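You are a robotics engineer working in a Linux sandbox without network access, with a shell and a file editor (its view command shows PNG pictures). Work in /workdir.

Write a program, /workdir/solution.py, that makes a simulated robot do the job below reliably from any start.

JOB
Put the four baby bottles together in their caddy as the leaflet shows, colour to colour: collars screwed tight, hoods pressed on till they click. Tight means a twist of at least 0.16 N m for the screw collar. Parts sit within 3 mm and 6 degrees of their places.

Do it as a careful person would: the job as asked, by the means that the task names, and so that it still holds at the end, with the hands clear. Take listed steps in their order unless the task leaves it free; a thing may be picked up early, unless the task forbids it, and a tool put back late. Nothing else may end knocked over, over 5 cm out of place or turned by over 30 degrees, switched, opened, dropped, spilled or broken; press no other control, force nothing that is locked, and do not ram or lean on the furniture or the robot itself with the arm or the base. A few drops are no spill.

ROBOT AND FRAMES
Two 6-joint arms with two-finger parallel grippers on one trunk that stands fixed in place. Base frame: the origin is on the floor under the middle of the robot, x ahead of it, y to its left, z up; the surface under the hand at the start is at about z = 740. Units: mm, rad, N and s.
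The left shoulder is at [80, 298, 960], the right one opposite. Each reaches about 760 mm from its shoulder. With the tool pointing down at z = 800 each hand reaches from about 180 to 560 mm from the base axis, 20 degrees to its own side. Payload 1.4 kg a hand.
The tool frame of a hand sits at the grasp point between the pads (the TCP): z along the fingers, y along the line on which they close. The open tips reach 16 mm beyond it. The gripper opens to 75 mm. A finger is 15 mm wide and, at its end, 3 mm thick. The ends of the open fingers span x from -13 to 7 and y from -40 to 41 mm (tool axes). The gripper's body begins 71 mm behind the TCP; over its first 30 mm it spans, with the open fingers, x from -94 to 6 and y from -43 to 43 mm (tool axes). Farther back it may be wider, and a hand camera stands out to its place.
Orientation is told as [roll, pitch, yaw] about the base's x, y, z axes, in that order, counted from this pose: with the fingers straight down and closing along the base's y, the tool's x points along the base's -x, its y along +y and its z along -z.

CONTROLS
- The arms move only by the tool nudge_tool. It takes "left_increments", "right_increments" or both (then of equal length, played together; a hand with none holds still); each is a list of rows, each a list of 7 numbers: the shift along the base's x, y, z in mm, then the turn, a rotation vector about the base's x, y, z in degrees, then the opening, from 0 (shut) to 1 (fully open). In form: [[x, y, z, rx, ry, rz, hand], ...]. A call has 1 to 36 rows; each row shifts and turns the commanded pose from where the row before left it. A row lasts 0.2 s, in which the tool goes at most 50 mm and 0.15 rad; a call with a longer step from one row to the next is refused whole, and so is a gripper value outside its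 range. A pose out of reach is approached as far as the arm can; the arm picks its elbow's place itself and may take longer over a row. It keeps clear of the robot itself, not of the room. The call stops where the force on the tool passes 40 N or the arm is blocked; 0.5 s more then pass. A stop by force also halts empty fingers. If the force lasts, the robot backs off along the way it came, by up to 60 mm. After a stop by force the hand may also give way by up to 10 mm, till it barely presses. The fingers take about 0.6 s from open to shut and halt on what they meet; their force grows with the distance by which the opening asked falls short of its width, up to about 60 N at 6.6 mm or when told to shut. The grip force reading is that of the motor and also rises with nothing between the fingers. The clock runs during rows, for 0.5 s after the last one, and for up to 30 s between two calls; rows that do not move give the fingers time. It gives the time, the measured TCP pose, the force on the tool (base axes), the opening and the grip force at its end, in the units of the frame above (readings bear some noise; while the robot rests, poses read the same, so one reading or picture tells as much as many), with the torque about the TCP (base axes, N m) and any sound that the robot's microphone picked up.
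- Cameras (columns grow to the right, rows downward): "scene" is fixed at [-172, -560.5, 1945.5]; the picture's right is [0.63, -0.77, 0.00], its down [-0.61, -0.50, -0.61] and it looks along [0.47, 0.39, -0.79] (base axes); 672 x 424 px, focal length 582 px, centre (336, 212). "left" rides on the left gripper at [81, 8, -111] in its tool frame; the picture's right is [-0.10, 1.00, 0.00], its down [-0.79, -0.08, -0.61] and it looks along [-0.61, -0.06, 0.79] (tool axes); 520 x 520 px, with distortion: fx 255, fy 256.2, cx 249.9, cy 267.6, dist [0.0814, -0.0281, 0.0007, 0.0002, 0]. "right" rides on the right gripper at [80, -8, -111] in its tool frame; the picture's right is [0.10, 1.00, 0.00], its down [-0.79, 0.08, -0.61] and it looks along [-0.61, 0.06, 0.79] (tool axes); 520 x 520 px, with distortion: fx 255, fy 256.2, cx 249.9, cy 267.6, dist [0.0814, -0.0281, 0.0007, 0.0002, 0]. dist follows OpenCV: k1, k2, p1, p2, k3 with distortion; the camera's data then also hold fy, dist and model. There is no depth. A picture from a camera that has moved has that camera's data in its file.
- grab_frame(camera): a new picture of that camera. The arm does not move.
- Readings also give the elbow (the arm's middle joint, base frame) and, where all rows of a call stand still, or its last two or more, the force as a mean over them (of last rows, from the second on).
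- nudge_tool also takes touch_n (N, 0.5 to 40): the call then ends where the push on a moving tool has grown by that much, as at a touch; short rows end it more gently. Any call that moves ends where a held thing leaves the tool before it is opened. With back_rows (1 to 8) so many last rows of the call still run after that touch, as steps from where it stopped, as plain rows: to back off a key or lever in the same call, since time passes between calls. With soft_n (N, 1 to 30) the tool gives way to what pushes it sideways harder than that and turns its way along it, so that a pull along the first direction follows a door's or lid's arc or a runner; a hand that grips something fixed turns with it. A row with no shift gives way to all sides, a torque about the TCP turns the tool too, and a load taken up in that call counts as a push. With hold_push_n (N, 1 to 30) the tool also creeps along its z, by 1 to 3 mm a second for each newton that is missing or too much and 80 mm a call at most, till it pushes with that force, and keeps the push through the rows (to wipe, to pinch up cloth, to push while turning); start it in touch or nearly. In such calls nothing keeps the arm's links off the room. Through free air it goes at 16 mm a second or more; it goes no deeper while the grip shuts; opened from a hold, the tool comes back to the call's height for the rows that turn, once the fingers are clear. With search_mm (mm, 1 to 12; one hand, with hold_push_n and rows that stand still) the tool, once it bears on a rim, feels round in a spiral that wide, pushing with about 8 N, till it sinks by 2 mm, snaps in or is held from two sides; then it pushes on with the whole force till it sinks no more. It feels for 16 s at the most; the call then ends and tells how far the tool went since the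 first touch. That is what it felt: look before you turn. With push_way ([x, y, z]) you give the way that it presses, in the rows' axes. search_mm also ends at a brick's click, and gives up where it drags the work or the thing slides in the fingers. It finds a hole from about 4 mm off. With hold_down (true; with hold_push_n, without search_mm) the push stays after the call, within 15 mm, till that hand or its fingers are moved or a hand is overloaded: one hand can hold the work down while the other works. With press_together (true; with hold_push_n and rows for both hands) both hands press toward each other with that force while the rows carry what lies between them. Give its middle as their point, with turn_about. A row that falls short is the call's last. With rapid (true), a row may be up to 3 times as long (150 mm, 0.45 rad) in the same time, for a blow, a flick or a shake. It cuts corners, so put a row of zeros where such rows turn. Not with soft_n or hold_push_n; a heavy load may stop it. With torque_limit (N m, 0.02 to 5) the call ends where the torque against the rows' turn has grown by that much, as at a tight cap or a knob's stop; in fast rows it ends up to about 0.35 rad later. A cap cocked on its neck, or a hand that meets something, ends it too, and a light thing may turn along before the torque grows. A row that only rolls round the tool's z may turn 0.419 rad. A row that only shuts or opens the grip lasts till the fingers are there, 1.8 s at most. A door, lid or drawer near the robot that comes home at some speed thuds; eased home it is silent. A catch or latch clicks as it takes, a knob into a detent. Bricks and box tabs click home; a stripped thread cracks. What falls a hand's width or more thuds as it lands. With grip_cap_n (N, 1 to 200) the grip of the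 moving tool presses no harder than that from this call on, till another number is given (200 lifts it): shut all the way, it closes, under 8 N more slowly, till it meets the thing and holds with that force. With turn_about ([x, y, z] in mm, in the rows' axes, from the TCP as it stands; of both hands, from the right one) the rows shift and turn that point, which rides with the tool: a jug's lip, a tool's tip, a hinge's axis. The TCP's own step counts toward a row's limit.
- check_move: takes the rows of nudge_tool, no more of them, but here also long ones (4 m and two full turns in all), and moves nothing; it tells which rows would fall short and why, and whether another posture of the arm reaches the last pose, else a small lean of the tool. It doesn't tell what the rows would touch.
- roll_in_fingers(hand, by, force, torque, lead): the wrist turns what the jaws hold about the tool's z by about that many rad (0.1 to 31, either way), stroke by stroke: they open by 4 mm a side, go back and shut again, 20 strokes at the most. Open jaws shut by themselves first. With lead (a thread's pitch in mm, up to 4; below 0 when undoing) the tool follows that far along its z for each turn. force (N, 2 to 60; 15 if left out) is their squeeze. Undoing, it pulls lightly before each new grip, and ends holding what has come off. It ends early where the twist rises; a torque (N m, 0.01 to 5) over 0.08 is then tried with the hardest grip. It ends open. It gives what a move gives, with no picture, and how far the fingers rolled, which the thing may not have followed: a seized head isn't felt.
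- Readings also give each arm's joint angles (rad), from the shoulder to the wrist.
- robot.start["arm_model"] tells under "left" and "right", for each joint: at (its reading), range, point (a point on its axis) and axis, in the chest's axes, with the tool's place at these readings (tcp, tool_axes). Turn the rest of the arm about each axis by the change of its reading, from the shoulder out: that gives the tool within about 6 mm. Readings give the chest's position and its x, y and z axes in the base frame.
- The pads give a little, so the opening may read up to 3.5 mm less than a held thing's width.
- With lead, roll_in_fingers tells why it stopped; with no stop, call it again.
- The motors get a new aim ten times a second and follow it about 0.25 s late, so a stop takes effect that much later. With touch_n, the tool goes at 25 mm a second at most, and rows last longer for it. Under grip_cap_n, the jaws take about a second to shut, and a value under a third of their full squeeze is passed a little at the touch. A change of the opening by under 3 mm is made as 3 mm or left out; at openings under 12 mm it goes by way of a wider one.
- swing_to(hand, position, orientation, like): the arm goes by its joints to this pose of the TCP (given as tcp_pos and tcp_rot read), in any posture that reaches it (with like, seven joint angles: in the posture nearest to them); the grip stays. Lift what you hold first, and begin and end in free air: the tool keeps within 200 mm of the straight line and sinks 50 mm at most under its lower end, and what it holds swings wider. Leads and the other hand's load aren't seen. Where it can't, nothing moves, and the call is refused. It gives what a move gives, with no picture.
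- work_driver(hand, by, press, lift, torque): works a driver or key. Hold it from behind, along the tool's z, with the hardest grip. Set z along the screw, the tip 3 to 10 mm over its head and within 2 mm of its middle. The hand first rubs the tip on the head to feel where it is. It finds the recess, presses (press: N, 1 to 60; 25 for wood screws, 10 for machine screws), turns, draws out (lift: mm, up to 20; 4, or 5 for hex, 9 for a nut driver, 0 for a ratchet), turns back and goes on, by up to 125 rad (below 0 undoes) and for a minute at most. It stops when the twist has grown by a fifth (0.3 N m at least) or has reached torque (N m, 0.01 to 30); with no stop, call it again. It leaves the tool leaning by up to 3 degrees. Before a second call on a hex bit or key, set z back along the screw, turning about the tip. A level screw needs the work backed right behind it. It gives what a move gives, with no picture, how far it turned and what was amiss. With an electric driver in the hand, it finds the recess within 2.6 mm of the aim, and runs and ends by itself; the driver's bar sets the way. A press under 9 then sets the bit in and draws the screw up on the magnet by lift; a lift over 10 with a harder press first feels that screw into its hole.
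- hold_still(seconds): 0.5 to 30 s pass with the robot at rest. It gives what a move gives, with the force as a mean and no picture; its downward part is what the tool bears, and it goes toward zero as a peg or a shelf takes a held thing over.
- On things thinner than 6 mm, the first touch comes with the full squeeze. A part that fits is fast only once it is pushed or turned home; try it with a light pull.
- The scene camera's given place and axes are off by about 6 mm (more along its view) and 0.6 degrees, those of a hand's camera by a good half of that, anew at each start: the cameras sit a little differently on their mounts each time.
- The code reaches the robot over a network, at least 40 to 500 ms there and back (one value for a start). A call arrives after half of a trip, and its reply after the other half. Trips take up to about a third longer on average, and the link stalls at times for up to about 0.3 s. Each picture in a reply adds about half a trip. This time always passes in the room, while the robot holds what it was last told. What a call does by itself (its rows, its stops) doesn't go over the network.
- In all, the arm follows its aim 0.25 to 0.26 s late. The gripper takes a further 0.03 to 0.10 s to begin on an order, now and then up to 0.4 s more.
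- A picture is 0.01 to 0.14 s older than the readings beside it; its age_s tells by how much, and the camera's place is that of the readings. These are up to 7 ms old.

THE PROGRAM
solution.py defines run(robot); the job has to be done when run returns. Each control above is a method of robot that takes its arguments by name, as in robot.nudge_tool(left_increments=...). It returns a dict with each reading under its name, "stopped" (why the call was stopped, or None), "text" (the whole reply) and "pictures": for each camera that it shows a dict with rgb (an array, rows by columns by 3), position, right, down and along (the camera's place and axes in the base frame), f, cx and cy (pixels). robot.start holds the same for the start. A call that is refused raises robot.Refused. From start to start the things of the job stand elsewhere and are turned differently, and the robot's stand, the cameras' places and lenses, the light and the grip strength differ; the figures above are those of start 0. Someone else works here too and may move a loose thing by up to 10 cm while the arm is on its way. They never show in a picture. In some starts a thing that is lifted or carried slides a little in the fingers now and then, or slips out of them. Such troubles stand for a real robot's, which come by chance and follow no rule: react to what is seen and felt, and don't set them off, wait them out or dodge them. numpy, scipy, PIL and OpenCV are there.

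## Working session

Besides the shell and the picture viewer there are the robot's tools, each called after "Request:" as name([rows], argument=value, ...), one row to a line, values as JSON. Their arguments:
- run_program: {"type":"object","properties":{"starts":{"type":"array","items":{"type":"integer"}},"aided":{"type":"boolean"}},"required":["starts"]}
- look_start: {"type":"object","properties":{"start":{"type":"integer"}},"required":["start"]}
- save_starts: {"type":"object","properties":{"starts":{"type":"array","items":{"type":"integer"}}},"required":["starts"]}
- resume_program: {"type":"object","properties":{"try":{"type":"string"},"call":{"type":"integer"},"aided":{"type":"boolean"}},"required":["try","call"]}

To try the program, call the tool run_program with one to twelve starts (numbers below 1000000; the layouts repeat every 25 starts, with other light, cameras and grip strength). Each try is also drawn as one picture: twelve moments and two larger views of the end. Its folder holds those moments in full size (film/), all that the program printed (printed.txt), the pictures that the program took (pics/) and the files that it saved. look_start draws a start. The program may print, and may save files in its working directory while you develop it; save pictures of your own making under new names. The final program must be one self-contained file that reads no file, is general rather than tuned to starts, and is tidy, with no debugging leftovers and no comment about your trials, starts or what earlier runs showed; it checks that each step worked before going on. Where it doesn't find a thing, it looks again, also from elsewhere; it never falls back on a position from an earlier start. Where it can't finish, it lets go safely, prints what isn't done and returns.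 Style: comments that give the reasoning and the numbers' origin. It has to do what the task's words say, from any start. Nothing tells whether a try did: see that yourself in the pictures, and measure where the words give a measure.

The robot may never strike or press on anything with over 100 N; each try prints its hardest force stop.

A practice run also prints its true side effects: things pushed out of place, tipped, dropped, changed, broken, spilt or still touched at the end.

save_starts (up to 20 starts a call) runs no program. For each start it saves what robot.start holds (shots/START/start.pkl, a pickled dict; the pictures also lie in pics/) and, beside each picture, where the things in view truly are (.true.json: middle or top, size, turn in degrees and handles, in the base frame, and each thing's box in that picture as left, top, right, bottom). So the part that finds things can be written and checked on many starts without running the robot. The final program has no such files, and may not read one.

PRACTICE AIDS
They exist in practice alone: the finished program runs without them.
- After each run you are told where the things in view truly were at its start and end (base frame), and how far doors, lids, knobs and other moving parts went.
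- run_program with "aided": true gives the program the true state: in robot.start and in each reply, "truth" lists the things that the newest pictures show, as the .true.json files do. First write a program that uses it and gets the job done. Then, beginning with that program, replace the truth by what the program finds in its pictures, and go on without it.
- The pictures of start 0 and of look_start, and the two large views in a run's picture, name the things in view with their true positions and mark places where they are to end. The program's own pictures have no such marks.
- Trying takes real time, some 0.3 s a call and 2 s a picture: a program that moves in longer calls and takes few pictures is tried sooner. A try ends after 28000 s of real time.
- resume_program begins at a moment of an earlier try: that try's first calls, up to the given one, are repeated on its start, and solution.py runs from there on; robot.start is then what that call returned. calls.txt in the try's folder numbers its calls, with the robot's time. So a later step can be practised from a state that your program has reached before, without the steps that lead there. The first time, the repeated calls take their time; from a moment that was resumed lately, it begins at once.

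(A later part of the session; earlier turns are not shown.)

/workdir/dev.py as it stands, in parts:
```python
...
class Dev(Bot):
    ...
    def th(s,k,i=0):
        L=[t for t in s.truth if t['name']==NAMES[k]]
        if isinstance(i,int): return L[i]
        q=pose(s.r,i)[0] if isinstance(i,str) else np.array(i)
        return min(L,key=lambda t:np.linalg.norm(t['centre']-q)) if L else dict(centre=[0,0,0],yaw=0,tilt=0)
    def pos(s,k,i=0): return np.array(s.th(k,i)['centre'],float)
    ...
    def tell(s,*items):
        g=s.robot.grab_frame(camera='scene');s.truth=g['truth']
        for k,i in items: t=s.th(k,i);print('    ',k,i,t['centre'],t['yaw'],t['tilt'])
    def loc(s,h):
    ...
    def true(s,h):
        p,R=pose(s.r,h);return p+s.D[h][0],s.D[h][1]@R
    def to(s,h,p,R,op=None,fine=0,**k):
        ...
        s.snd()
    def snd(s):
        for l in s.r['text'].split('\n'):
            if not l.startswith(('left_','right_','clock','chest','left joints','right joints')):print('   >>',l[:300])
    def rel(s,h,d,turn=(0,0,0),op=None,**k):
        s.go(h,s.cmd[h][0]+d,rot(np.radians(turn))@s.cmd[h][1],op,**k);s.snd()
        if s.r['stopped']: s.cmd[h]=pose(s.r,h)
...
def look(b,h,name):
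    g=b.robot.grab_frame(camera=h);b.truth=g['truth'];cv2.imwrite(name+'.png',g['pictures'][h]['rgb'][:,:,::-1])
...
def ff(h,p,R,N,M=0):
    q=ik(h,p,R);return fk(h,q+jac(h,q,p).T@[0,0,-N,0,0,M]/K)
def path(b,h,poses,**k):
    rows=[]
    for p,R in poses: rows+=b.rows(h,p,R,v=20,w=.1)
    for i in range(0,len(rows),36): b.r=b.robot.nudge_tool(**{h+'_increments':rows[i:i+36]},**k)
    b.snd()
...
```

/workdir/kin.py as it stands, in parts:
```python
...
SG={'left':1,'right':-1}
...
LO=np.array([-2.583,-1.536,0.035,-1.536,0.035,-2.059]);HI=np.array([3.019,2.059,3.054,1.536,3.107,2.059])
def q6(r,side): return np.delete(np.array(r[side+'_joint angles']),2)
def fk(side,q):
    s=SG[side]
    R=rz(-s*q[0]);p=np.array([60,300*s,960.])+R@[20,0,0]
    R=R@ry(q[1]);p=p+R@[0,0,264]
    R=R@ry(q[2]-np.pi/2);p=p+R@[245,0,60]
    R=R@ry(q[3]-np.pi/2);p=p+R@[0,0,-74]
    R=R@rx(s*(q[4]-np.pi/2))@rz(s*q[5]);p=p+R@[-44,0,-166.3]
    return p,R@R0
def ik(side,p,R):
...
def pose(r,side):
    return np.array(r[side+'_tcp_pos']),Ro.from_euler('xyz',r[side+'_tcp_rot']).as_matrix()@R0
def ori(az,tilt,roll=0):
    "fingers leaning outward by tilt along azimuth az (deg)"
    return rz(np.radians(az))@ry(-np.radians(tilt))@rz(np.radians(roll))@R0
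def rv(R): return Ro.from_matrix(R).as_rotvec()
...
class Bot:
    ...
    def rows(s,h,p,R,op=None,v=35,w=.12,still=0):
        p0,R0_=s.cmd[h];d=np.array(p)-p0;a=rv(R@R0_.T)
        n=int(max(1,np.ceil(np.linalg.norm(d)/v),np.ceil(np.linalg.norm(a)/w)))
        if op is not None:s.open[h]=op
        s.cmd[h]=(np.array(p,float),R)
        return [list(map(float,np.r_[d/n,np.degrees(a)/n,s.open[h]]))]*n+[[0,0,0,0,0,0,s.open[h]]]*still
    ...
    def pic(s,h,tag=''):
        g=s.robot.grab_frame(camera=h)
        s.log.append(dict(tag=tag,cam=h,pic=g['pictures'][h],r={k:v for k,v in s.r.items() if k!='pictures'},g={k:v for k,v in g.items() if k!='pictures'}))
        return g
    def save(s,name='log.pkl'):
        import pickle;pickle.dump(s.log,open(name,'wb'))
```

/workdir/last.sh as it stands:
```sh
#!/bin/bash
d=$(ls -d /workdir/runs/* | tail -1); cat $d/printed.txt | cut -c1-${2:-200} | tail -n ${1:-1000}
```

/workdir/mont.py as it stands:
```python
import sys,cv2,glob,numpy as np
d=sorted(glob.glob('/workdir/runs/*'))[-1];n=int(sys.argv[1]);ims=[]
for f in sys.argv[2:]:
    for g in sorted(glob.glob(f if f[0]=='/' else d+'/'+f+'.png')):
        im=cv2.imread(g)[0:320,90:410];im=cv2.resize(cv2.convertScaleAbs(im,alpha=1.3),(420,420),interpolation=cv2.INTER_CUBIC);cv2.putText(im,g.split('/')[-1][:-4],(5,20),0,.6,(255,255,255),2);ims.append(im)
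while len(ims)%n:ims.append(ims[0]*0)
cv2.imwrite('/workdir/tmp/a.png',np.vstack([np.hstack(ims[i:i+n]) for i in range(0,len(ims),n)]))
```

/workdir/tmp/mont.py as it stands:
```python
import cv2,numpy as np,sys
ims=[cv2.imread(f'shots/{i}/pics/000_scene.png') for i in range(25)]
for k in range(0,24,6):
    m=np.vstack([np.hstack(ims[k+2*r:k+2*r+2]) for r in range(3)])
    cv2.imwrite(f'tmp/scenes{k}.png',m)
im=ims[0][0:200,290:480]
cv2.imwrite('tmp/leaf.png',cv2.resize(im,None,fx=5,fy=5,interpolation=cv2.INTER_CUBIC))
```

View /workdir/runs/021_start0/film.png

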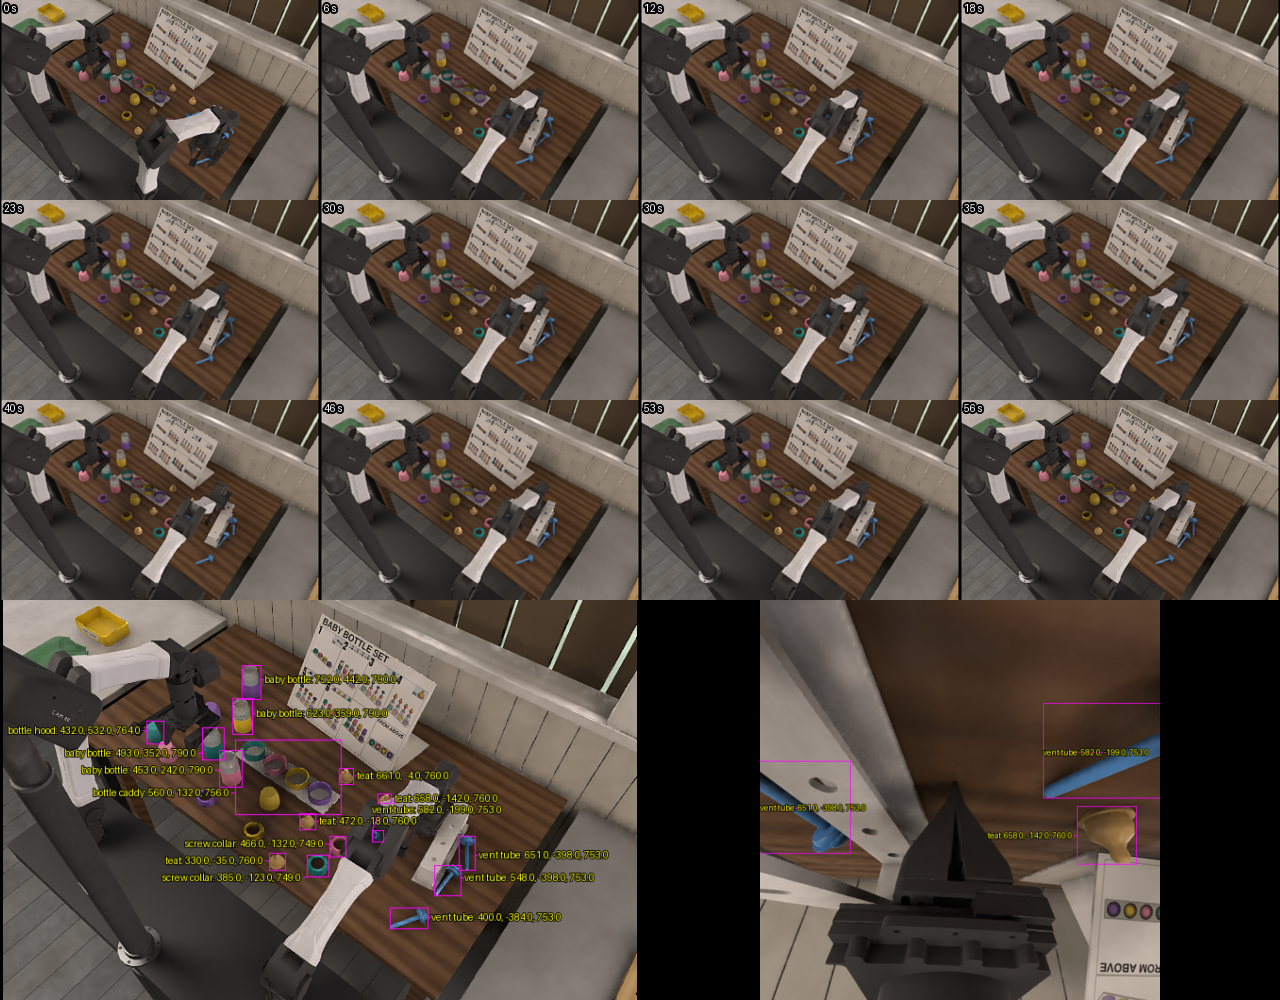

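```bash
cd /workdir
python3 - <<'E'
import sys;sys.path.insert(0,'/workdir')
from dev import *
import json,glob
for n in range(25):
    t=json.load(open(glob.glob(f'shots/{n}/pics/*scene*.true.json')[0]));t=t['things'] if isinstance(t,dict) else t
    c=t[0];y=np.radians(c['yaw']);C=np.array([np.array(c['centre'][:2])+(k-1.5)*82*np.array([np.cos(y),np.sin(y)]) for k in range(4)])
    f=lambda C:np.array([np.hypot(C[:,0]-60,C[:,1]-s) for s in(300,-300)])
    best=min((f(C+45*np.array([np.cos(a),np.sin(a)])).min(0).max(),a) for a in np.arange(0,6.28,.1))
    print(n,c['yaw'],f(C).min(0).round(0),'far',f(C).max().round(0),'after 45:',round(best[0]))
E
cat > solution.py <<'E'
import sys;sys.path.insert(0,'/workdir')
from dev import *
def run(robot):
    b=Dev(robot);h='right';b.quiet=True;b.tell();c=b.pos('bottle',0);last=[None,0]
    b.rel(h,[0,0,0],op=1.);b.rel(h,[-30,-20,70]);b.go(h,[330,-400,980],ori(-20,10))
    h='left';T=('collar',c+[0,0,50]);b.go(h,[400,100,980],ori(-30,20));b.loc(h)
    def st(tag):
        b.tell();c=b.th(*T);o=b.th('bottle',0);r=b.r;rel=c['yaw']-o['yaw']
        if last[0] is not None:last[1]+=(rel-last[0]+180)%360-180
        last[0]=rel;dq=ik(h,*b.cmd[h])-q6(r,h)
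        print(tag,c['centre'],c['tilt'],'rel',last[1],'bot',o['yaw'],'z',r[h+'_tcp_pos'][2],'F',r[h+'_force'],'M',r[h+'_moment'][2],'w',r[h+'_grip_width'],dq[1:4].round(2),(r['stopped'] or '')[:45])
    b.to(h,c+[0,0,140],ori(-45,38));b.loc(h)
    def sync():
        p,R=pose(b.r,h);b.cmd[h]=(p,R)
    for N,lim,sg in ((16,None,1),(16,.5,-1),(18,.5,-1),(20,.16,-1),(20,.19,-1),(20,.22,-1),(22,.5,-1)):
        b.tell();c=b.pos(*T);R=ori(-45-15*sg,31);k=R@[7.5,0,16];corner=np.r_[c[:2],849.5]
        b.to(h,corner-k+[0,0,8],R,op=.8,fine=1);b.loc(h);b.to(h,corner-k,R,fine=2);b.rel(h,[0,0,0],op=0.,grip_cap_n=200);st('grip')
        p,R=pose(b.r,h);cr=p+R@[7.5,0,16];b.cmd[h]=(p,R)
        P=lambda a,N:ff(h,cr+rz(a)@(p-cr),rz(a)@R,N)
        path(b,h,[P(0,N*j/4) for j in range(1,5)]);st(f'  N {N}')
        if not b.r['stopped']:
            path(b,h,[P(sg*.05*j,N) for j in range(1,12)],**({'torque_limit':lim} if lim else {}));st(f'  lim {lim}')
        if b.r['stopped']:sync()
        else:path(b,h,[P(sg*.53,N*j/4) for j in (3,2,1,0)])
        b.rel(h,[0,0,0],op=.8)
    look(b,h,'s0')
E
sed -i 's/^    def snd(s):/    def snd(s):\n        if "heard" not in s.r["text"] and "reach" not in s.r["text"]: return/' dev.py
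```

```text
0 -91.0 [504. 517. 541. 577.] far 748.0 after 45: 532
1 -91.0 [499. 521. 555. 544.] far 695.0 after 45: 512
2 -97.0 [502. 515. 540. 530.] far 704.0 after 45: 498
3 -86.0 [511. 551. 547. 521.] far 655.0 after 45: 511
4 -90.0 [486. 512. 549. 528.] far 675.0 after 45: 505
5 17.0 [387. 444. 507. 575.] far 722.0 after 45: 530
6 -179.0 [502. 428. 358. 294.] far 599.0 after 45: 457
7 -90.0 [501. 534. 543. 508.] far 641.0 after 45: 501
8 -88.0 [535. 544. 512. 491.] far 692.0 after 45: 502
9 -90.0 [438. 467. 507. 484.] far 641.0 after 45: 463
10 -80.0 [572. 619. 603. 591.] far 733.0 after 45: 575
11 -93.0 [523. 532. 554. 586.] far 759.0 after 45: 541
12 -90.0 [499. 491. 455. 431.] far 664.0 after 45: 459
13 80.0 [547. 533. 517. 513.] far 734.0 after 45: 503
14 -96.0 [567. 591. 577. 538.] far 678.0 after 45: 546
15 -90.0 [501. 534. 543. 508.] far 641.0 after 45: 501
16 -90.0 [519. 559. 520. 491.] far 661.0 after 45: 514
17 -96.0 [472. 493. 526. 484.] far 653.0 after 45: 481
18 -89.0 [469. 495. 532. 526.] far 676.0 after 45: 491
19 -89.0 [493. 485. 449. 427.] far 663.0 after 45: 453
20 -78.0 [450. 497. 543. 520.] far 620.0 after 45: 498
21 -99.0 [523. 535. 558. 530.] far 704.0 after 45: 513
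22 -94.0 [632. 627. 593. 568.] far 753.0 after 45: 590
23 -90.0 [495. 518. 478. 450.] far 650.0 after 45: 473
24 -90.0 [535. 559. 593. 573.] far 711.0 after 45: 548
```

Request:
resume_program(try="019_start12", call=346, aided=true)

```text
start 12: the program crashed; ended at 511 s after 17 calls; force stops 0; side effects: db teat2 is still touched; picture: runs/022_start12/film.png
truly, at the start (base frame, mm): bottle caddy middle [482.0, -90.0, 756.0], turned -90.0 degrees; baby bottle middle [360.0, -39.0, 790.0], turned -79.0 degrees; vent tube middle [544.0, -555.0, 753.0], turned -76.0 degrees; teat middle [272.0, -315.0, 760.0], turned -85.0 degrees; baby bottle middle [355.0, 74.0, 790.0], turned -128.0 degrees; vent tube middle [456.0, -559.0, 753.0], turned -66.0 degrees; teat middle [541.0, -379.0, 760.0], turned 64.0 degrees; baby bottle middle [674.0, 293.0, 790.0], turned 121.0 degrees; vent tube middle [341.0, -315.0, 753.0], turned 74.0 degrees; teat middle [398.0, -237.0, 760.0], turned 39.0 degrees; baby bottle middle [402.0, 231.0, 790.0], turned 36.0 degrees; vent tube middle [267.0, -540.0, 753.0], turned -174.0 degrees; teat middle [593.0, -269.0, 760.0], turned 96.0 degrees; screw collar middle [253.0, -389.0, 749.0], turned -17.0 degrees; bottle hood middle [292.0, 360.0, 764.0], turned -180.0 degrees; screw collar middle [261.0, -33.0, 749.0], turned 122.0 degrees
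truly, at the end (base frame, mm): bottle caddy middle [481.0, -90.0, 756.0], turned -90.0 degrees; baby bottle middle [480.0, -131.0, 798.0], turned 87.0 degrees; vent tube middle [544.0, -555.0, 753.0], turned -76.0 degrees; teat middle [272.0, -315.0, 760.0], turned -85.0 degrees; baby bottle middle [355.0, 74.0, 790.0], turned -128.0 degrees; vent tube middle [456.0, -559.0, 753.0], turned -66.0 degrees; teat middle [541.0, -379.0, 760.0], turned 64.0 degrees; baby bottle middle [674.0, 293.0, 790.0], turned 121.0 degrees; vent tube middle [321.0, -350.0, 753.0], turned -151.0 degrees; teat middle [482.0, -129.0, 868.0], turned -141.0 degrees; baby bottle middle [402.0, 231.0, 790.0], turned 36.0 degrees; vent tube middle [267.0, -540.0, 753.0], turned -174.0 degrees; teat middle [593.0, -269.0, 760.0], turned 96.0 degrees; screw collar middle [480.0, -131.0, 846.0], turned 3.0 degrees; bottle hood middle [292.0, 360.0, 764.0], turned -180.0 degrees; screw collar middle [261.0, -33.0, 749.0], turned 122.0 degrees
   loc 434 0.3 [-5.2 -3.7 -0.9] [-1.  -1.7  3.7]
   loc 117 0.46 [-5.2 -3.7 -0.9] [-4.6 -4.4  3.5]
UNREACH [ 484.253 -125.696  875.978] None
   loc 249 0.19 [-7.9 -4.2 -4. ] [-1.2  0.   3.4]
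UNREACH [ 486.948 -125.268  871.05 ] None
Traceback (most recent call last):
  File "solution.py", line 17, in run
    b.to(h,corner-k+[0,0,8],R,op=.8,fine=1);b.loc(h);b.to(h,corner-k,R,fine=2);b.rel(h,[0,0,0],op=0.,grip_cap_n=200);st('grip')
                                                                                                                     ~~^^^^^^^^
  File "solution.py", line 10, in st
    last[0]=rel;dq=ik(h,*b.cmd[h])-q6(r,h)
                   ~~~~~~~~~~~~~~~^~~~~~~~
TypeError: unsupported operand type(s) for -: 'NoneType' and 'float'
```

```bash
cd /workdir && ./last.sh 100 200 | head -8
```

```text
   loc 434 0.3 [-5.2 -3.7 -0.9] [-1.  -1.7  3.7]
   loc 117 0.46 [-5.2 -3.7 -0.9] [-4.6 -4.4  3.5]
UNREACH [ 484.253 -125.696  875.978] None
   loc 249 0.19 [-7.9 -4.2 -4. ] [-1.2  0.   3.4]
UNREACH [ 486.948 -125.268  871.05 ] None
Traceback (most recent call last):
```

```bash
cd /workdir && sed -i 's/R=ori(-45-15\*sg,31)/R=ori(-45-15*sg,36)/; s/((16,None,1),(16,.5,-1),(18,.5,-1),(20,.16,-1),(20,.19,-1),(20,.22,-1),(22,.5,-1))/((16,None,1),(14,.5,-1),(16,.14,-1),(16,.17,-1),(17.5,.5,-1),(19,.5,-1),(21,.5,-1))/; s/b.to(h,c+\[0,0,140\],ori(-45,38));b.loc(h)/b.to(h,c+[0,0,140],ori(-45,38));b.goal={};b.loc(h)/' solution.py
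```

```text
(no output)
```

Request:
resume_program(try="019_start12", call=346, aided=true)

```text
start 12: the program ran to its end; ended at 624 s after 104 calls; force stops 0; side effects: none; picture: runs/023_start12/film.png
truly, at the start (base frame, mm): bottle caddy middle [482.0, -90.0, 756.0], turned -90.0 degrees; baby bottle middle [360.0, -39.0, 790.0], turned -79.0 degrees; vent tube middle [544.0, -555.0, 753.0], turned -76.0 degrees; teat middle [272.0, -315.0, 760.0], turned -85.0 degrees; baby bottle middle [355.0, 74.0, 790.0], turned -128.0 degrees; vent tube middle [456.0, -559.0, 753.0], turned -66.0 degrees; teat middle [541.0, -379.0, 760.0], turned 64.0 degrees; baby bottle middle [674.0, 293.0, 790.0], turned 121.0 degrees; vent tube middle [341.0, -315.0, 753.0], turned 74.0 degrees; teat middle [398.0, -237.0, 760.0], turned 39.0 degrees; baby bottle middle [402.0, 231.0, 790.0], turned 36.0 degrees; vent tube middle [267.0, -540.0, 753.0], turned -174.0 degrees; teat middle [593.0, -269.0, 760.0], turned 96.0 degrees; screw collar middle [253.0, -389.0, 749.0], turned -17.0 degrees; bottle hood middle [292.0, 360.0, 764.0], turned -180.0 degrees; screw collar middle [261.0, -33.0, 749.0], turned 122.0 degrees
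truly, at the end (base frame, mm): bottle caddy middle [482.0, -90.0, 756.0], turned -90.0 degrees; baby bottle middle [483.0, -131.0, 798.0], turned 43.0 degrees; vent tube middle [544.0, -555.0, 753.0], turned -76.0 degrees; teat middle [272.0, -315.0, 760.0], turned -85.0 degrees; baby bottle middle [355.0, 74.0, 790.0], turned -128.0 degrees; vent tube middle [456.0, -559.0, 753.0], turned -66.0 degrees; teat middle [541.0, -379.0, 760.0], turned 64.0 degrees; baby bottle middle [674.0, 293.0, 790.0], turned 121.0 degrees; vent tube middle [321.0, -350.0, 753.0], turned -151.0 degrees; teat middle [483.0, -133.0, 868.0], turned 150.0 degrees; baby bottle middle [402.0, 231.0, 790.0], turned 36.0 degrees; vent tube middle [267.0, -540.0, 753.0], turned -174.0 degrees; teat middle [593.0, -269.0, 760.0], turned 96.0 degrees; screw collar middle [483.0, -131.0, 846.0], turned -41.0 degrees; bottle hood middle [292.0, 360.0, 764.0], turned -180.0 degrees; screw collar middle [261.0, -33.0, 749.0], turned 122.0 degrees
 -3. ] [-1.1 -0.   3.4]
grip [481.0, -130.0, 846.0] 0 rel 0 bot 87.0 z 871.1 F [2.1, -2.0, 1.5] M 0.01 w 20.1 [ 0.01 -0.02  0.01] 
  N 16 [482.0, -132.0, 846.0] 0 rel 0.0 bot 86.0 z 871.6 F [1.5, -1.5, 1.4] M -0.01 w 19.8 [0.11 0.09 0.15] stopped in row 8 (left hand): the arm was blo
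   loc 375 0.19 [-5.4 -4.5 -1.2] [-2.  -0.7  3.5]
grip [481.0, -130.0, 847.0] 1 rel -1.0 bot 108.0 z 870.9 F [-9.0, 10.6, -1.2] M -0.03 w 18.2 [ 0.01 -0.01 -0.01] 
  N 14 [482.0, -131.0, 846.0] 0 rel 0.0 bot 108.0 z 866.8 F [1.5, -1.5, 14.7] M 0.0 w 18.2 [0.1  0.05 0.13] 
  lim 0.5 [482.0, -132.0, 846.0] 0 rel -1.0 bot 89.0 z 866.9 F [-3.1, 2.1, 12.7] M 0.14 w 18.2 [0.1  0.06 0.14] 
   loc 389 0.18 [-5.4 -4.  -1.2] [-2.1 -0.7  3.5]
grip [483.0, -132.0, 846.0] 0 rel -1.0 bot 102.0 z 874.2 F [0.9, 0.0, 0.9] M -0.01 w 19.1 [-0.    0.01  0.  ] 
  N 16 [483.0, -131.0, 846.0] 0 rel 0.0 bot 101.0 z 869.2 F [0.9, -1.8, 16.6] M 0.0 w 18.8 [0.11 0.07 0.14] 
  lim 0.14 [482.0, -131.0, 846.0] 0 rel -1.0 bot 100.0 z 875.7 F [-1.8, 1.1, -1.8] M -0.05 w 18.8 [0.13 0.04 0.2 ] stopped in row 3 (left hand): the torque grew
   loc 396 0.18 [-6.4 -5.1 -1.5] [-2.  -0.7  3.4]
grip [482.0, -131.0, 847.0] 0 rel -1.0 bot 98.0 z 864.3 F [-2.2, 0.1, 0.1] M -0.04 w 46.2 [-0.01  0.01 -0.03] 
  N 16 [483.0, -130.0, 846.0] 0 rel 0.0 bot 98.0 z 859.6 F [0.8, -1.9, 16.3] M 0.05 w 46.2 [0.12 0.06 0.14] 
  lim 0.17 [483.0, -132.0, 846.0] 0 rel -1.0 bot 69.0 z 860.0 F [3.7, -4.5, 15.4] M 0.28 w 46.2 [0.12 0.05 0.15] 
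   loc 376 0.18 [-5.3 -4.2 -1.3] [-2.  -0.7  3.5]
grip [482.0, -129.0, 847.0] 1 rel -1.0 bot 69.0 z 866.6 F [-1.1, 1.8, 0.1] M -0.04 w 46.2 [-0.   -0.01  0.  ] 
  N 17.5 [482.0, -129.0, 846.0] 0 rel -1.0 bot 69.0 z 861.7 F [3.2, -3.6, 16.5] M 0.03 w 46.2 [0.12 0.07 0.15] 
  lim 0.5 [482.0, -132.0, 846.0] 0 rel -1.0 bot 39.0 z 861.1 F [-6.2, 4.7, 14.7] M 0.24 w 46.2 [0.12 0.06 0.17] 
   loc 388 0.17 [-5.4 -4.  -1.7] [-2.  -0.7  3.5]
grip [481.0, -129.0, 847.0] 0 rel -1.0 bot 39.0 z 865.3 F [-1.5, 2.4, 0.4] M 0.0 w 46.2 [-0.    0.01 -0.  ] 
  N 19 [482.0, -130.0, 847.0] 1 rel -1.0 bot 39.0 z 864.7 F [0.9, -1.1, 0.1] M 0.05 w 46.2 [0.14 0.07 0.2 ] stopped in row 8 (left hand): the arm was blo
   loc 394 0.23 [-4.3 -4.4 -1.6] [-2.1 -0.6  3.4]
grip [481.0, -130.0, 846.0] 0 rel -1.0 bot 42.0 z 871.5 F [-8.6, 9.2, -1.0] M 0.08 w 20.1 [-0.    0.01 -0.02] 
  N 21 [483.0, -131.0, 846.0] 0 rel -1.0 bot 43.0 z 872.1 F [0.1, -0.1, 0.7] M 0.08 w 20.1 [0.14 0.1  0.21] stopped in row 8 (left hand): the arm was blo
```

```bash
cd /workdir && ./last.sh 100 200 | grep -v loc | head -8
```

```text
grip [481.0, -130.0, 846.0] 0 rel 0 bot 87.0 z 871.1 F [2.1, -2.0, 1.5] M 0.01 w 20.1 [ 0.01 -0.02  0.01] 
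  N 16 [482.0, -132.0, 846.0] 0 rel 0.0 bot 86.0 z 871.6 F [1.5, -1.5, 1.4] M -0.01 w 19.8 [0.11 0.09 0.15] stopped in row 8 (left hand): the arm was blo
grip [481.0, -130.0, 847.0] 1 rel -1.0 bot 108.0 z 870.9 F [-9.0, 10.6, -1.2] M -0.03 w 18.2 [ 0.01 -0.01 -0.01] 
  N 14 [482.0, -131.0, 846.0] 0 rel 0.0 bot 108.0 z 866.8 F [1.5, -1.5, 14.7] M 0.0 w 18.2 [0.1  0.05 0.13] 
  lim 0.5 [482.0, -132.0, 846.0] 0 rel -1.0 bot 89.0 z 866.9 F [-3.1, 2.1, 12.7] M 0.14 w 18.2 [0.1  0.06 0.14] 
grip [483.0, -132.0, 846.0] 0 rel -1.0 bot 102.0 z 874.2 F [0.9, 0.0, 0.9] M -0.01 w 19.1 [-0.    0.01  0.  ] 
  N 16 [483.0, -131.0, 846.0] 0 rel 0.0 bot 101.0 z 869.2 F [0.9, -1.8, 16.6] M 0.0 w 18.8 [0.11 0.07 0.14] 
  lim 0.14 [482.0, -131.0, 846.0] 0 rel -1.0 bot 100.0 z 875.7 F [-1.8, 1.1, -1.8] M -0.05 w 18.8 [0.13 0.04 0.2 ] stopped in row 3 (left hand): the torque grew
```

```bash
cd /workdir
cat > solution.py <<'E'
import sys;sys.path.insert(0,'/workdir')
from dev import *
def run(robot):
    b=Dev(robot);h='right';b.quiet=True;b.tell();c=b.pos('bottle',0)
    b.rel(h,[0,0,0],op=1.);b.rel(h,[-30,-20,70]);b.go(h,[330,-400,980],ori(-20,10))
    h='left';b.go(h,[330,360,950],ori(10,10));b.loc(h);T=('hood',[453,353,764]);R=ori(10,40);p=np.array([453,353,767.])
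    b.to(h,p-R[:,2]*70,R);b.goal={};b.loc(h);b.to(h,p-R[:,2]*45,R,fine=1);b.loc(h);b.to(h,p,R,fine=2);b.loc(h);b.rel(h,[0,0,0],op=0.,grip_cap_n=40);b.loc(h);b.tell(T)
    p,R=b.true(h);o=(b.pos(*T)-p)@R;a=R[2];print(o,b.r[h+'_grip_width'])
    b.rel(h,[0,0,190]);R=rz(np.radians(-55))@R
    for z in(935,915,890):
        b.to(h,np.r_[c[:2],z]-R@o,R,fine=2);b.goal={} if z>930 else b.goal;b.loc(h)
    b.to(h,np.r_[c[:2],885]-R@o,R,fine=3);look(b,h,'hood1');T=('hood',c+[0,0,70]);b.quiet=False
    for j in range(5): b.rel(h,[0,0,-4],v=4);b.tell(T)
    b.quiet=True;look(b,h,'hood2');b.rel(h,[0,0,5]);b.rel(h,[0,0,0],op=1.);b.rel(h,[-40,40,50]);b.tell(T,('bottle',0));look(b,h,'hood3');b.go(h,[330,360,980],ori(10,10))
    h='right';R=ori(22,8);b.go(h,[470,-135,945],R,op=0.);b.loc(h);b.to(h,np.r_[c[:2],921],R,fine=2);b.loc(h);b.to(h,np.r_[c[:2],921],R,fine=2)
    p,R=pose(b.r,h);b.cmd[h]=(p,R);p=p-[0,0,7]
    for N in range(3,31,3):
        path(b,h,[ff(h,p,R,N)]);b.tell();print(N,b.th(*T)['centre'],b.r[h+'_force'],b.r[h+'_tcp_pos'],b.r['stopped'])
        if b.r['stopped']:b.cmd[h]=pose(b.r,h);break
    look(b,h,'hood4');b.go(h,p+[-20,-10,30],R,op=0.);b.tell(T);look(b,h,'hood5')
E
```

```text
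(no output)
```

Request:
resume_program(try="019_start12", call=346, aided=true)

```text
start 12: the program ran to its end; ended at 581 s after 86 calls; force stops 0; side effects: none; picture: runs/024_start12/film.png
truly, at the start (base frame, mm): bottle caddy middle [482.0, -90.0, 756.0], turned -90.0 degrees; baby bottle middle [360.0, -39.0, 790.0], turned -79.0 degrees; vent tube middle [544.0, -555.0, 753.0], turned -76.0 degrees; teat middle [272.0, -315.0, 760.0], turned -85.0 degrees; baby bottle middle [355.0, 74.0, 790.0], turned -128.0 degrees; vent tube middle [456.0, -559.0, 753.0], turned -66.0 degrees; teat middle [541.0, -379.0, 760.0], turned 64.0 degrees; baby bottle middle [674.0, 293.0, 790.0], turned 121.0 degrees; vent tube middle [341.0, -315.0, 753.0], turned 74.0 degrees; teat middle [398.0, -237.0, 760.0], turned 39.0 degrees; baby bottle middle [402.0, 231.0, 790.0], turned 36.0 degrees; vent tube middle [267.0, -540.0, 753.0], turned -174.0 degrees; teat middle [593.0, -269.0, 760.0], turned 96.0 degrees; screw collar middle [253.0, -389.0, 749.0], turned -17.0 degrees; bottle hood middle [292.0, 360.0, 764.0], turned -180.0 degrees; screw collar middle [261.0, -33.0, 749.0], turned 122.0 degrees
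truly, at the end (base frame, mm): bottle caddy middle [481.0, -90.0, 756.0], turned -90.0 degrees; baby bottle middle [481.0, -131.0, 798.0], turned 86.0 degrees; vent tube middle [544.0, -555.0, 753.0], turned -76.0 degrees; teat middle [272.0, -315.0, 760.0], turned -85.0 degrees; baby bottle middle [355.0, 74.0, 790.0], turned -128.0 degrees; vent tube middle [456.0, -559.0, 753.0], turned -66.0 degrees; teat middle [541.0, -379.0, 760.0], turned 64.0 degrees; baby bottle middle [674.0, 293.0, 790.0], turned 121.0 degrees; vent tube middle [321.0, -350.0, 753.0], turned -151.0 degrees; baby bottle middle [402.0, 231.0, 790.0], turned 36.0 degrees; vent tube middle [267.0, -540.0, 753.0], turned -174.0 degrees; teat middle [593.0, -269.0, 760.0], turned 96.0 degrees; screw collar middle [481.0, -131.0, 846.0], turned 2.0 degrees; bottle hood middle [292.0, 360.0, 764.0], turned -180.0 degrees; screw collar middle [261.0, -33.0, 749.0], turned 122.0 degrees; bottle hood middle [481.0, -131.0, 873.0], turned -136.0 degrees
   loc 222 0.29 [-3.2 -2.1 -1.3] [ 1.1 -2.2  3.9]
   loc 231 0.25 [-3.8 -0.7  3.4] [-1.1 -1.9  3.2]
   loc 237 0.2 [-3.6 -0.9  3.8] [-1.3 -2.   3.2]
   loc 128 0.16 [-3.6 -0.9  3.8] [-1.3 -1.6  3.1]
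   loc 15 0.34 [-3.6 -0.9  3.8] [ 3.1 -2.4  1.9]
     hood [453, 353, 764] [453.0, 353.0, 765.0] -81.0 0
[ 2.582 -1.063  1.08 ] 45.9
   loc 57 0.82 [-3.6 -0.9  3.8] [-0.3 -5.6  1.4]
   loc 223 0.16 [-5.2 -3.8 -2.2] [-1.7  0.1  3.4]
   loc 229 0.25 [-4.4 -3.4 -2.2] [-1.9  0.5  3.4]
 l cmd [ 485. -128.  889.] err [ 1.2 -0.6  0.6] [-0.2  0.3 -0.1] F [1.1, -1.0, 0.9] [0.04, 0.01, -0.05] w 49.5 50.1 
     hood [ 480. -130.  868.] [292.0, 360.0, 764.0] -180.0 0
 l cmd [ 485. -128.  885.] err [ 1.3 -0.3  3.2] [-0.2  0.3 -0.1] F [-0.8, 2.6, 0.3] [-0.03, 0.03, 0.01] w 49.5 50.4 
     hood [ 480. -130.  868.] [292.0, 360.0, 764.0] -180.0 0
 l cmd [ 485. -128.  881.] err [ 1.6 -1.5  3.7] [-0.4  0.  -0.1] F [7.3, -7.5, 1.2] [0.06, 0.09, -0.04] w 49.5 49.3 
     hood [ 480. -130.  868.] [292.0, 360.0, 764.0] -180.0 0
 l cmd [ 485. -128.  877.] err [ 3.5 -0.4  2.1] [-0.6 -0.1  0.1] F [-3.9, 3.0, 0.0] [0.01, 0.02, 0.05] w 49.5 50.3 
     hood [ 480. -130.  868.] [292.0, 360.0, 764.0] -180.0 0
 l cmd [ 485. -128.  873.] err [ 3.1 -2.1  5.6] [-0.7 -0.3 -0.1] F [2.7, -1.0, 2.0] [0.02, 0.04, 0.0] w 49.5 49.8 
     hood [ 480. -130.  868.] [292.0, 360.0, 764.0] -180.0 0
     hood [ 480. -130.  868.] [480.0, -130.0, 874.0] -135.0 0
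     bottle 0 [480.0, -130.0, 798.0] 87.0 0
   loc 409 0.33 [-2.4 -2.7  0.7] [-0.5  0.3  0.1]
   loc 438 0.28 [-2.2 -3.7  0.1] [-0.4  0.5  0.2]
3 [480.0, -130.0, 874.0] [-3.3, -1.8, 2.0] [480.7, -127.0, 914.7] None
6 [480.0, -130.0, 874.0] [-1.3, 0.2, 5.6] [480.6, -126.8, 914.2] None
9 [480.0, -130.0, 874.0] [-1.0, 0.6, 9.1] [480.8, -126.8, 913.6] None
12 [480.0, -130.0, 874.0] [-7.6, -2.4, 9.5] [480.8, -128.1, 913.0] None
15 [480.0, -130.0, 873.0] [-5.5, -3.0, 13.1] [480.3, -126.8, 912.4] None
18 [479.0, -130.0, 873.0] [-1.3, -0.9, 16.8] [479.1, -127.4, 911.7] None
   >> heard: snap
21 [480.0, -130.0, 872.0] [-5.0, -2.6, 18.6] [479.7, -126.8, 910.6] None
24 [480.0, -130.0, 872.0] [-5.9, -2.2, 22.1] [479.6, -126.9, 910.1] None
27 [480.0, -130.0, 872.0] [-3.4, -2.4, 23.3] [478.4, -126.9, 909.2] None
30 [480.0, -130.0, 872.0] [0.7, 0.2, 28.0] [477.6, -127.3, 908.0] None
     hood [ 480. -130.  868.] [481.0, -131.0, 873.0] -136.0 0
```

```bash
cd /workdir && python3 mont.py 3 'hood[235]'
```

```text
(no output)
```

View /workdir/tmp/a.png

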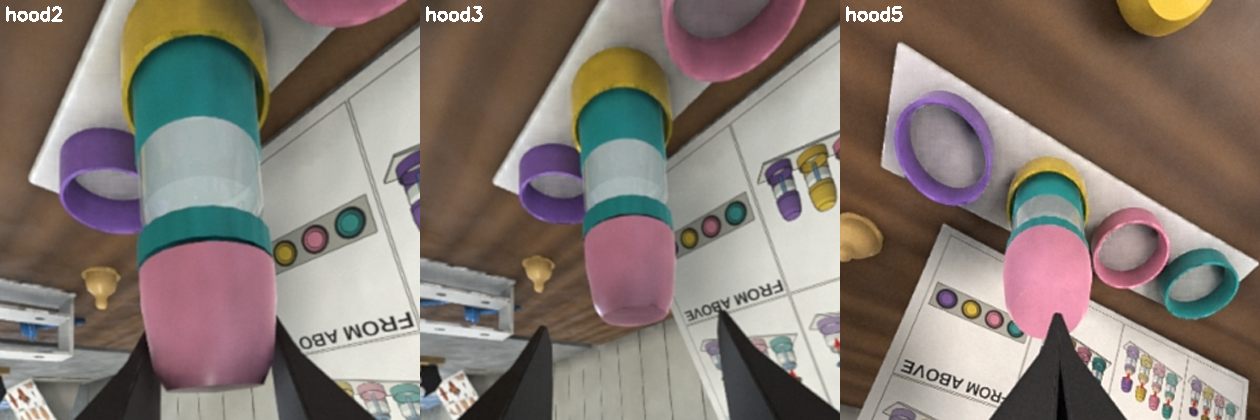

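```bash
cd /workdir
df -h . | tail -1; du -sh runs; python3 - <<'E'
import sys;sys.path.insert(0,'/workdir')
from kin import *
import pickle
for n in range(0,25,3):
    r=pickle.load(open(f'shots/{n}/start.pkl','rb'));o=[]
    for h in SG:
        p,R=pose(r,h);p2,R2=fk(h,q6(r,h));o+=[p.round(0),(p-p2).round(1),(1000*rv(R@R2.T)).round(0)]
    print(n,r['chest position'],r['chest axes'][0],*o)
print([k for k in r])
E
cat > solution.py <<'E'
import sys;sys.path.insert(0,'/workdir')
from dev import *
SURVEY=[(35,230,960,0,0),(-10,220,960,0,20),(-55,260,960,0,0),(-50,420,980,10,-30),(-25,490,960,20,30),(-10,360,990,5,-50),(10,470,960,20,-20),(30,420,980,10,40)]
def jgo(b,h,q1):
    q0=ik(h,*b.cmd[h]);n=int(np.ceil(max(abs(q1-q0).max()/.07,1)));rows=[]
    for t in np.linspace(0,1,n+1)[1:]:rows+=b.rows(h,*fk(h,q0+(q1-q0)*t),v=48,w=.145)
    for i in range(0,len(rows),36):b.r=b.robot.nudge_tool(**{h+'_increments':rows[i:i+36]})
    b.snd()
def Q(h,az,r,z,t,ro):
    s=SG[h];a=np.radians(az*s);return ik(h,np.array([60+r*np.cos(a),300*s+r*np.sin(a),z]),ori(az*s,t,ro*s))
def run(robot):
    b=Dev(robot);b.quiet=True
    jgo(b,'right',Q('right',45,250,980,5,0))
    for h in SG:
        for v in SURVEY: jgo(b,h,Q(h,*v));b.pic(h)
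        jgo(b,h,Q(h,45,250,980,5,0))
    for l in b.log:l['pic']['rgb']=cv2.imencode('.png',l['pic']['rgb'])[1]
    b.save()
E
python3 - <<'E'
import sys;sys.path.insert(0,'/workdir')
from solution import *
for v in SURVEY+[(45,250,980,5,0)]:q=Q('left',*v);print(q,(q-LO).min().round(2),(HI-q).min().round(2))
E
```

```text
/dev/vda        252G  2.2G   80G   3% /
679M	runs
0 [-0.1, -0.1, 960.0] [1.0, 0.0004, 0.0] [331. 268. 958.] [-0.4  0.1 -0.4] [1. 2. 0.] [ 299. -401.  954.] [0.5 0.2 0.1] [-1. -2.  0.]
3 [-0.1, 0.0, 960.2] [1.0, 0.0, 0.0] [314. 117. 958.] [ 0.3 -0.2  0.1] [-1. -1.  0.] [ 352. -180.  957.] [-0.3  0.5 -0.6] [ 0. -0. -0.]
6 [0.1, -0.1, 959.9] [1.0, 0.0, 0.0] [268.  59. 960.] [-0.1 -0.1 -0.1] [-1.  1. -2.] [ 332. -213.  959.] [-0.2  0.4 -0.2] [ 0.  1. -0.]
9 [0.0, 0.1, 960.0] [1.0, 0.0004, 0.0] [332. 213. 996.] [-0.1 -0.1 -0.1] [-0. -1.  0.] [ 295. -410.  956.] [0.5 0.3 0.1] [ 1. -0.  0.]
12 [0.0, 0.0, 960.0] [1.0, 0.0, 0.0] [318. 107. 958.] [ 0.4 -0.3 -0.3] [-0.  0.  0.] [ 253. -477. 1008.] [ 0.1 -0.1 -0.2] [-1.  0.  1.]
15 [-0.1, 0.1, 960.0] [1.0, 0.0, 0.0] [311. 118. 959.] [ 0.2 -0.3  0.1] [-1.  0.  0.] [ 253. -472.  978.] [ 0.   0.2 -0.1] [ 1. -1.  0.]
18 [0.1, -0.1, 959.9] [1.0, 0.0, 0.0] [304. 138. 997.] [ 0.3  0.1 -0. ] [ 0. -0. -0.] [ 307. -128. 1004.] [-0.1  0.  -0.1] [0. 1. 1.]
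21 [-0.0, 0.0, 960.0] [1.0, 0.0, 0.0] [330. 215. 958.] [-0.5  0.2 -0.1] [2. 2. 0.] [ 292. -415.  956.] [ 0.1 -0.1 -0. ] [-0.  0. -2.]
24 [0.1, -0.0, 960.1] [1.0, 0.0, 0.0] [329. 218. 958.] [-0.6 -0.1  0.1] [ 0.  2. -0.] [ 292. -410.  976.] [-0.4  0.  -0.1] [-1.  1. -2.]
['stopped', 'text', 'clock', 'left_tcp_pos', 'left_tcp_rot', 'left_force', 'left_moment', 'left_grip_width', 'left_gripper_force', 'left_joint angles', 'left_elbow', 'right_tcp_pos', 'right_tcp_rot', 'right_force', 'right_moment', 'right_grip_width', 'right_gripper_force', 'right_joint angles', 'right_elbow', 'chest position', 'chest axes', 'pictures', 'arm_model']
[-0.611  0.011  1.894  1.237  1.571 -0.   ] 1.54 0.3
[ 0.117 -0.035  1.94   1.237  1.571  0.292] 1.5 0.3
[ 0.96   0.124  1.773  1.245  1.571 -0.   ] 1.54 0.29
[ 0.924  0.596  1.037  1.335  1.58  -0.473] 1.0 0.2
[0.389 0.726 0.919 1.147 1.555 0.48 ] 0.88 0.39
[ 0.264  0.38   1.325  1.35   1.579 -0.783] 1.28 0.19
[-0.141  0.633  1.071  1.089  1.582 -0.318] 1.04 0.45
[-0.59   0.575  1.073  1.319  1.559  0.633] 1.04 0.22
[-0.785  0.002  1.812  1.24   1.571  0.   ] 1.54 0.3
```

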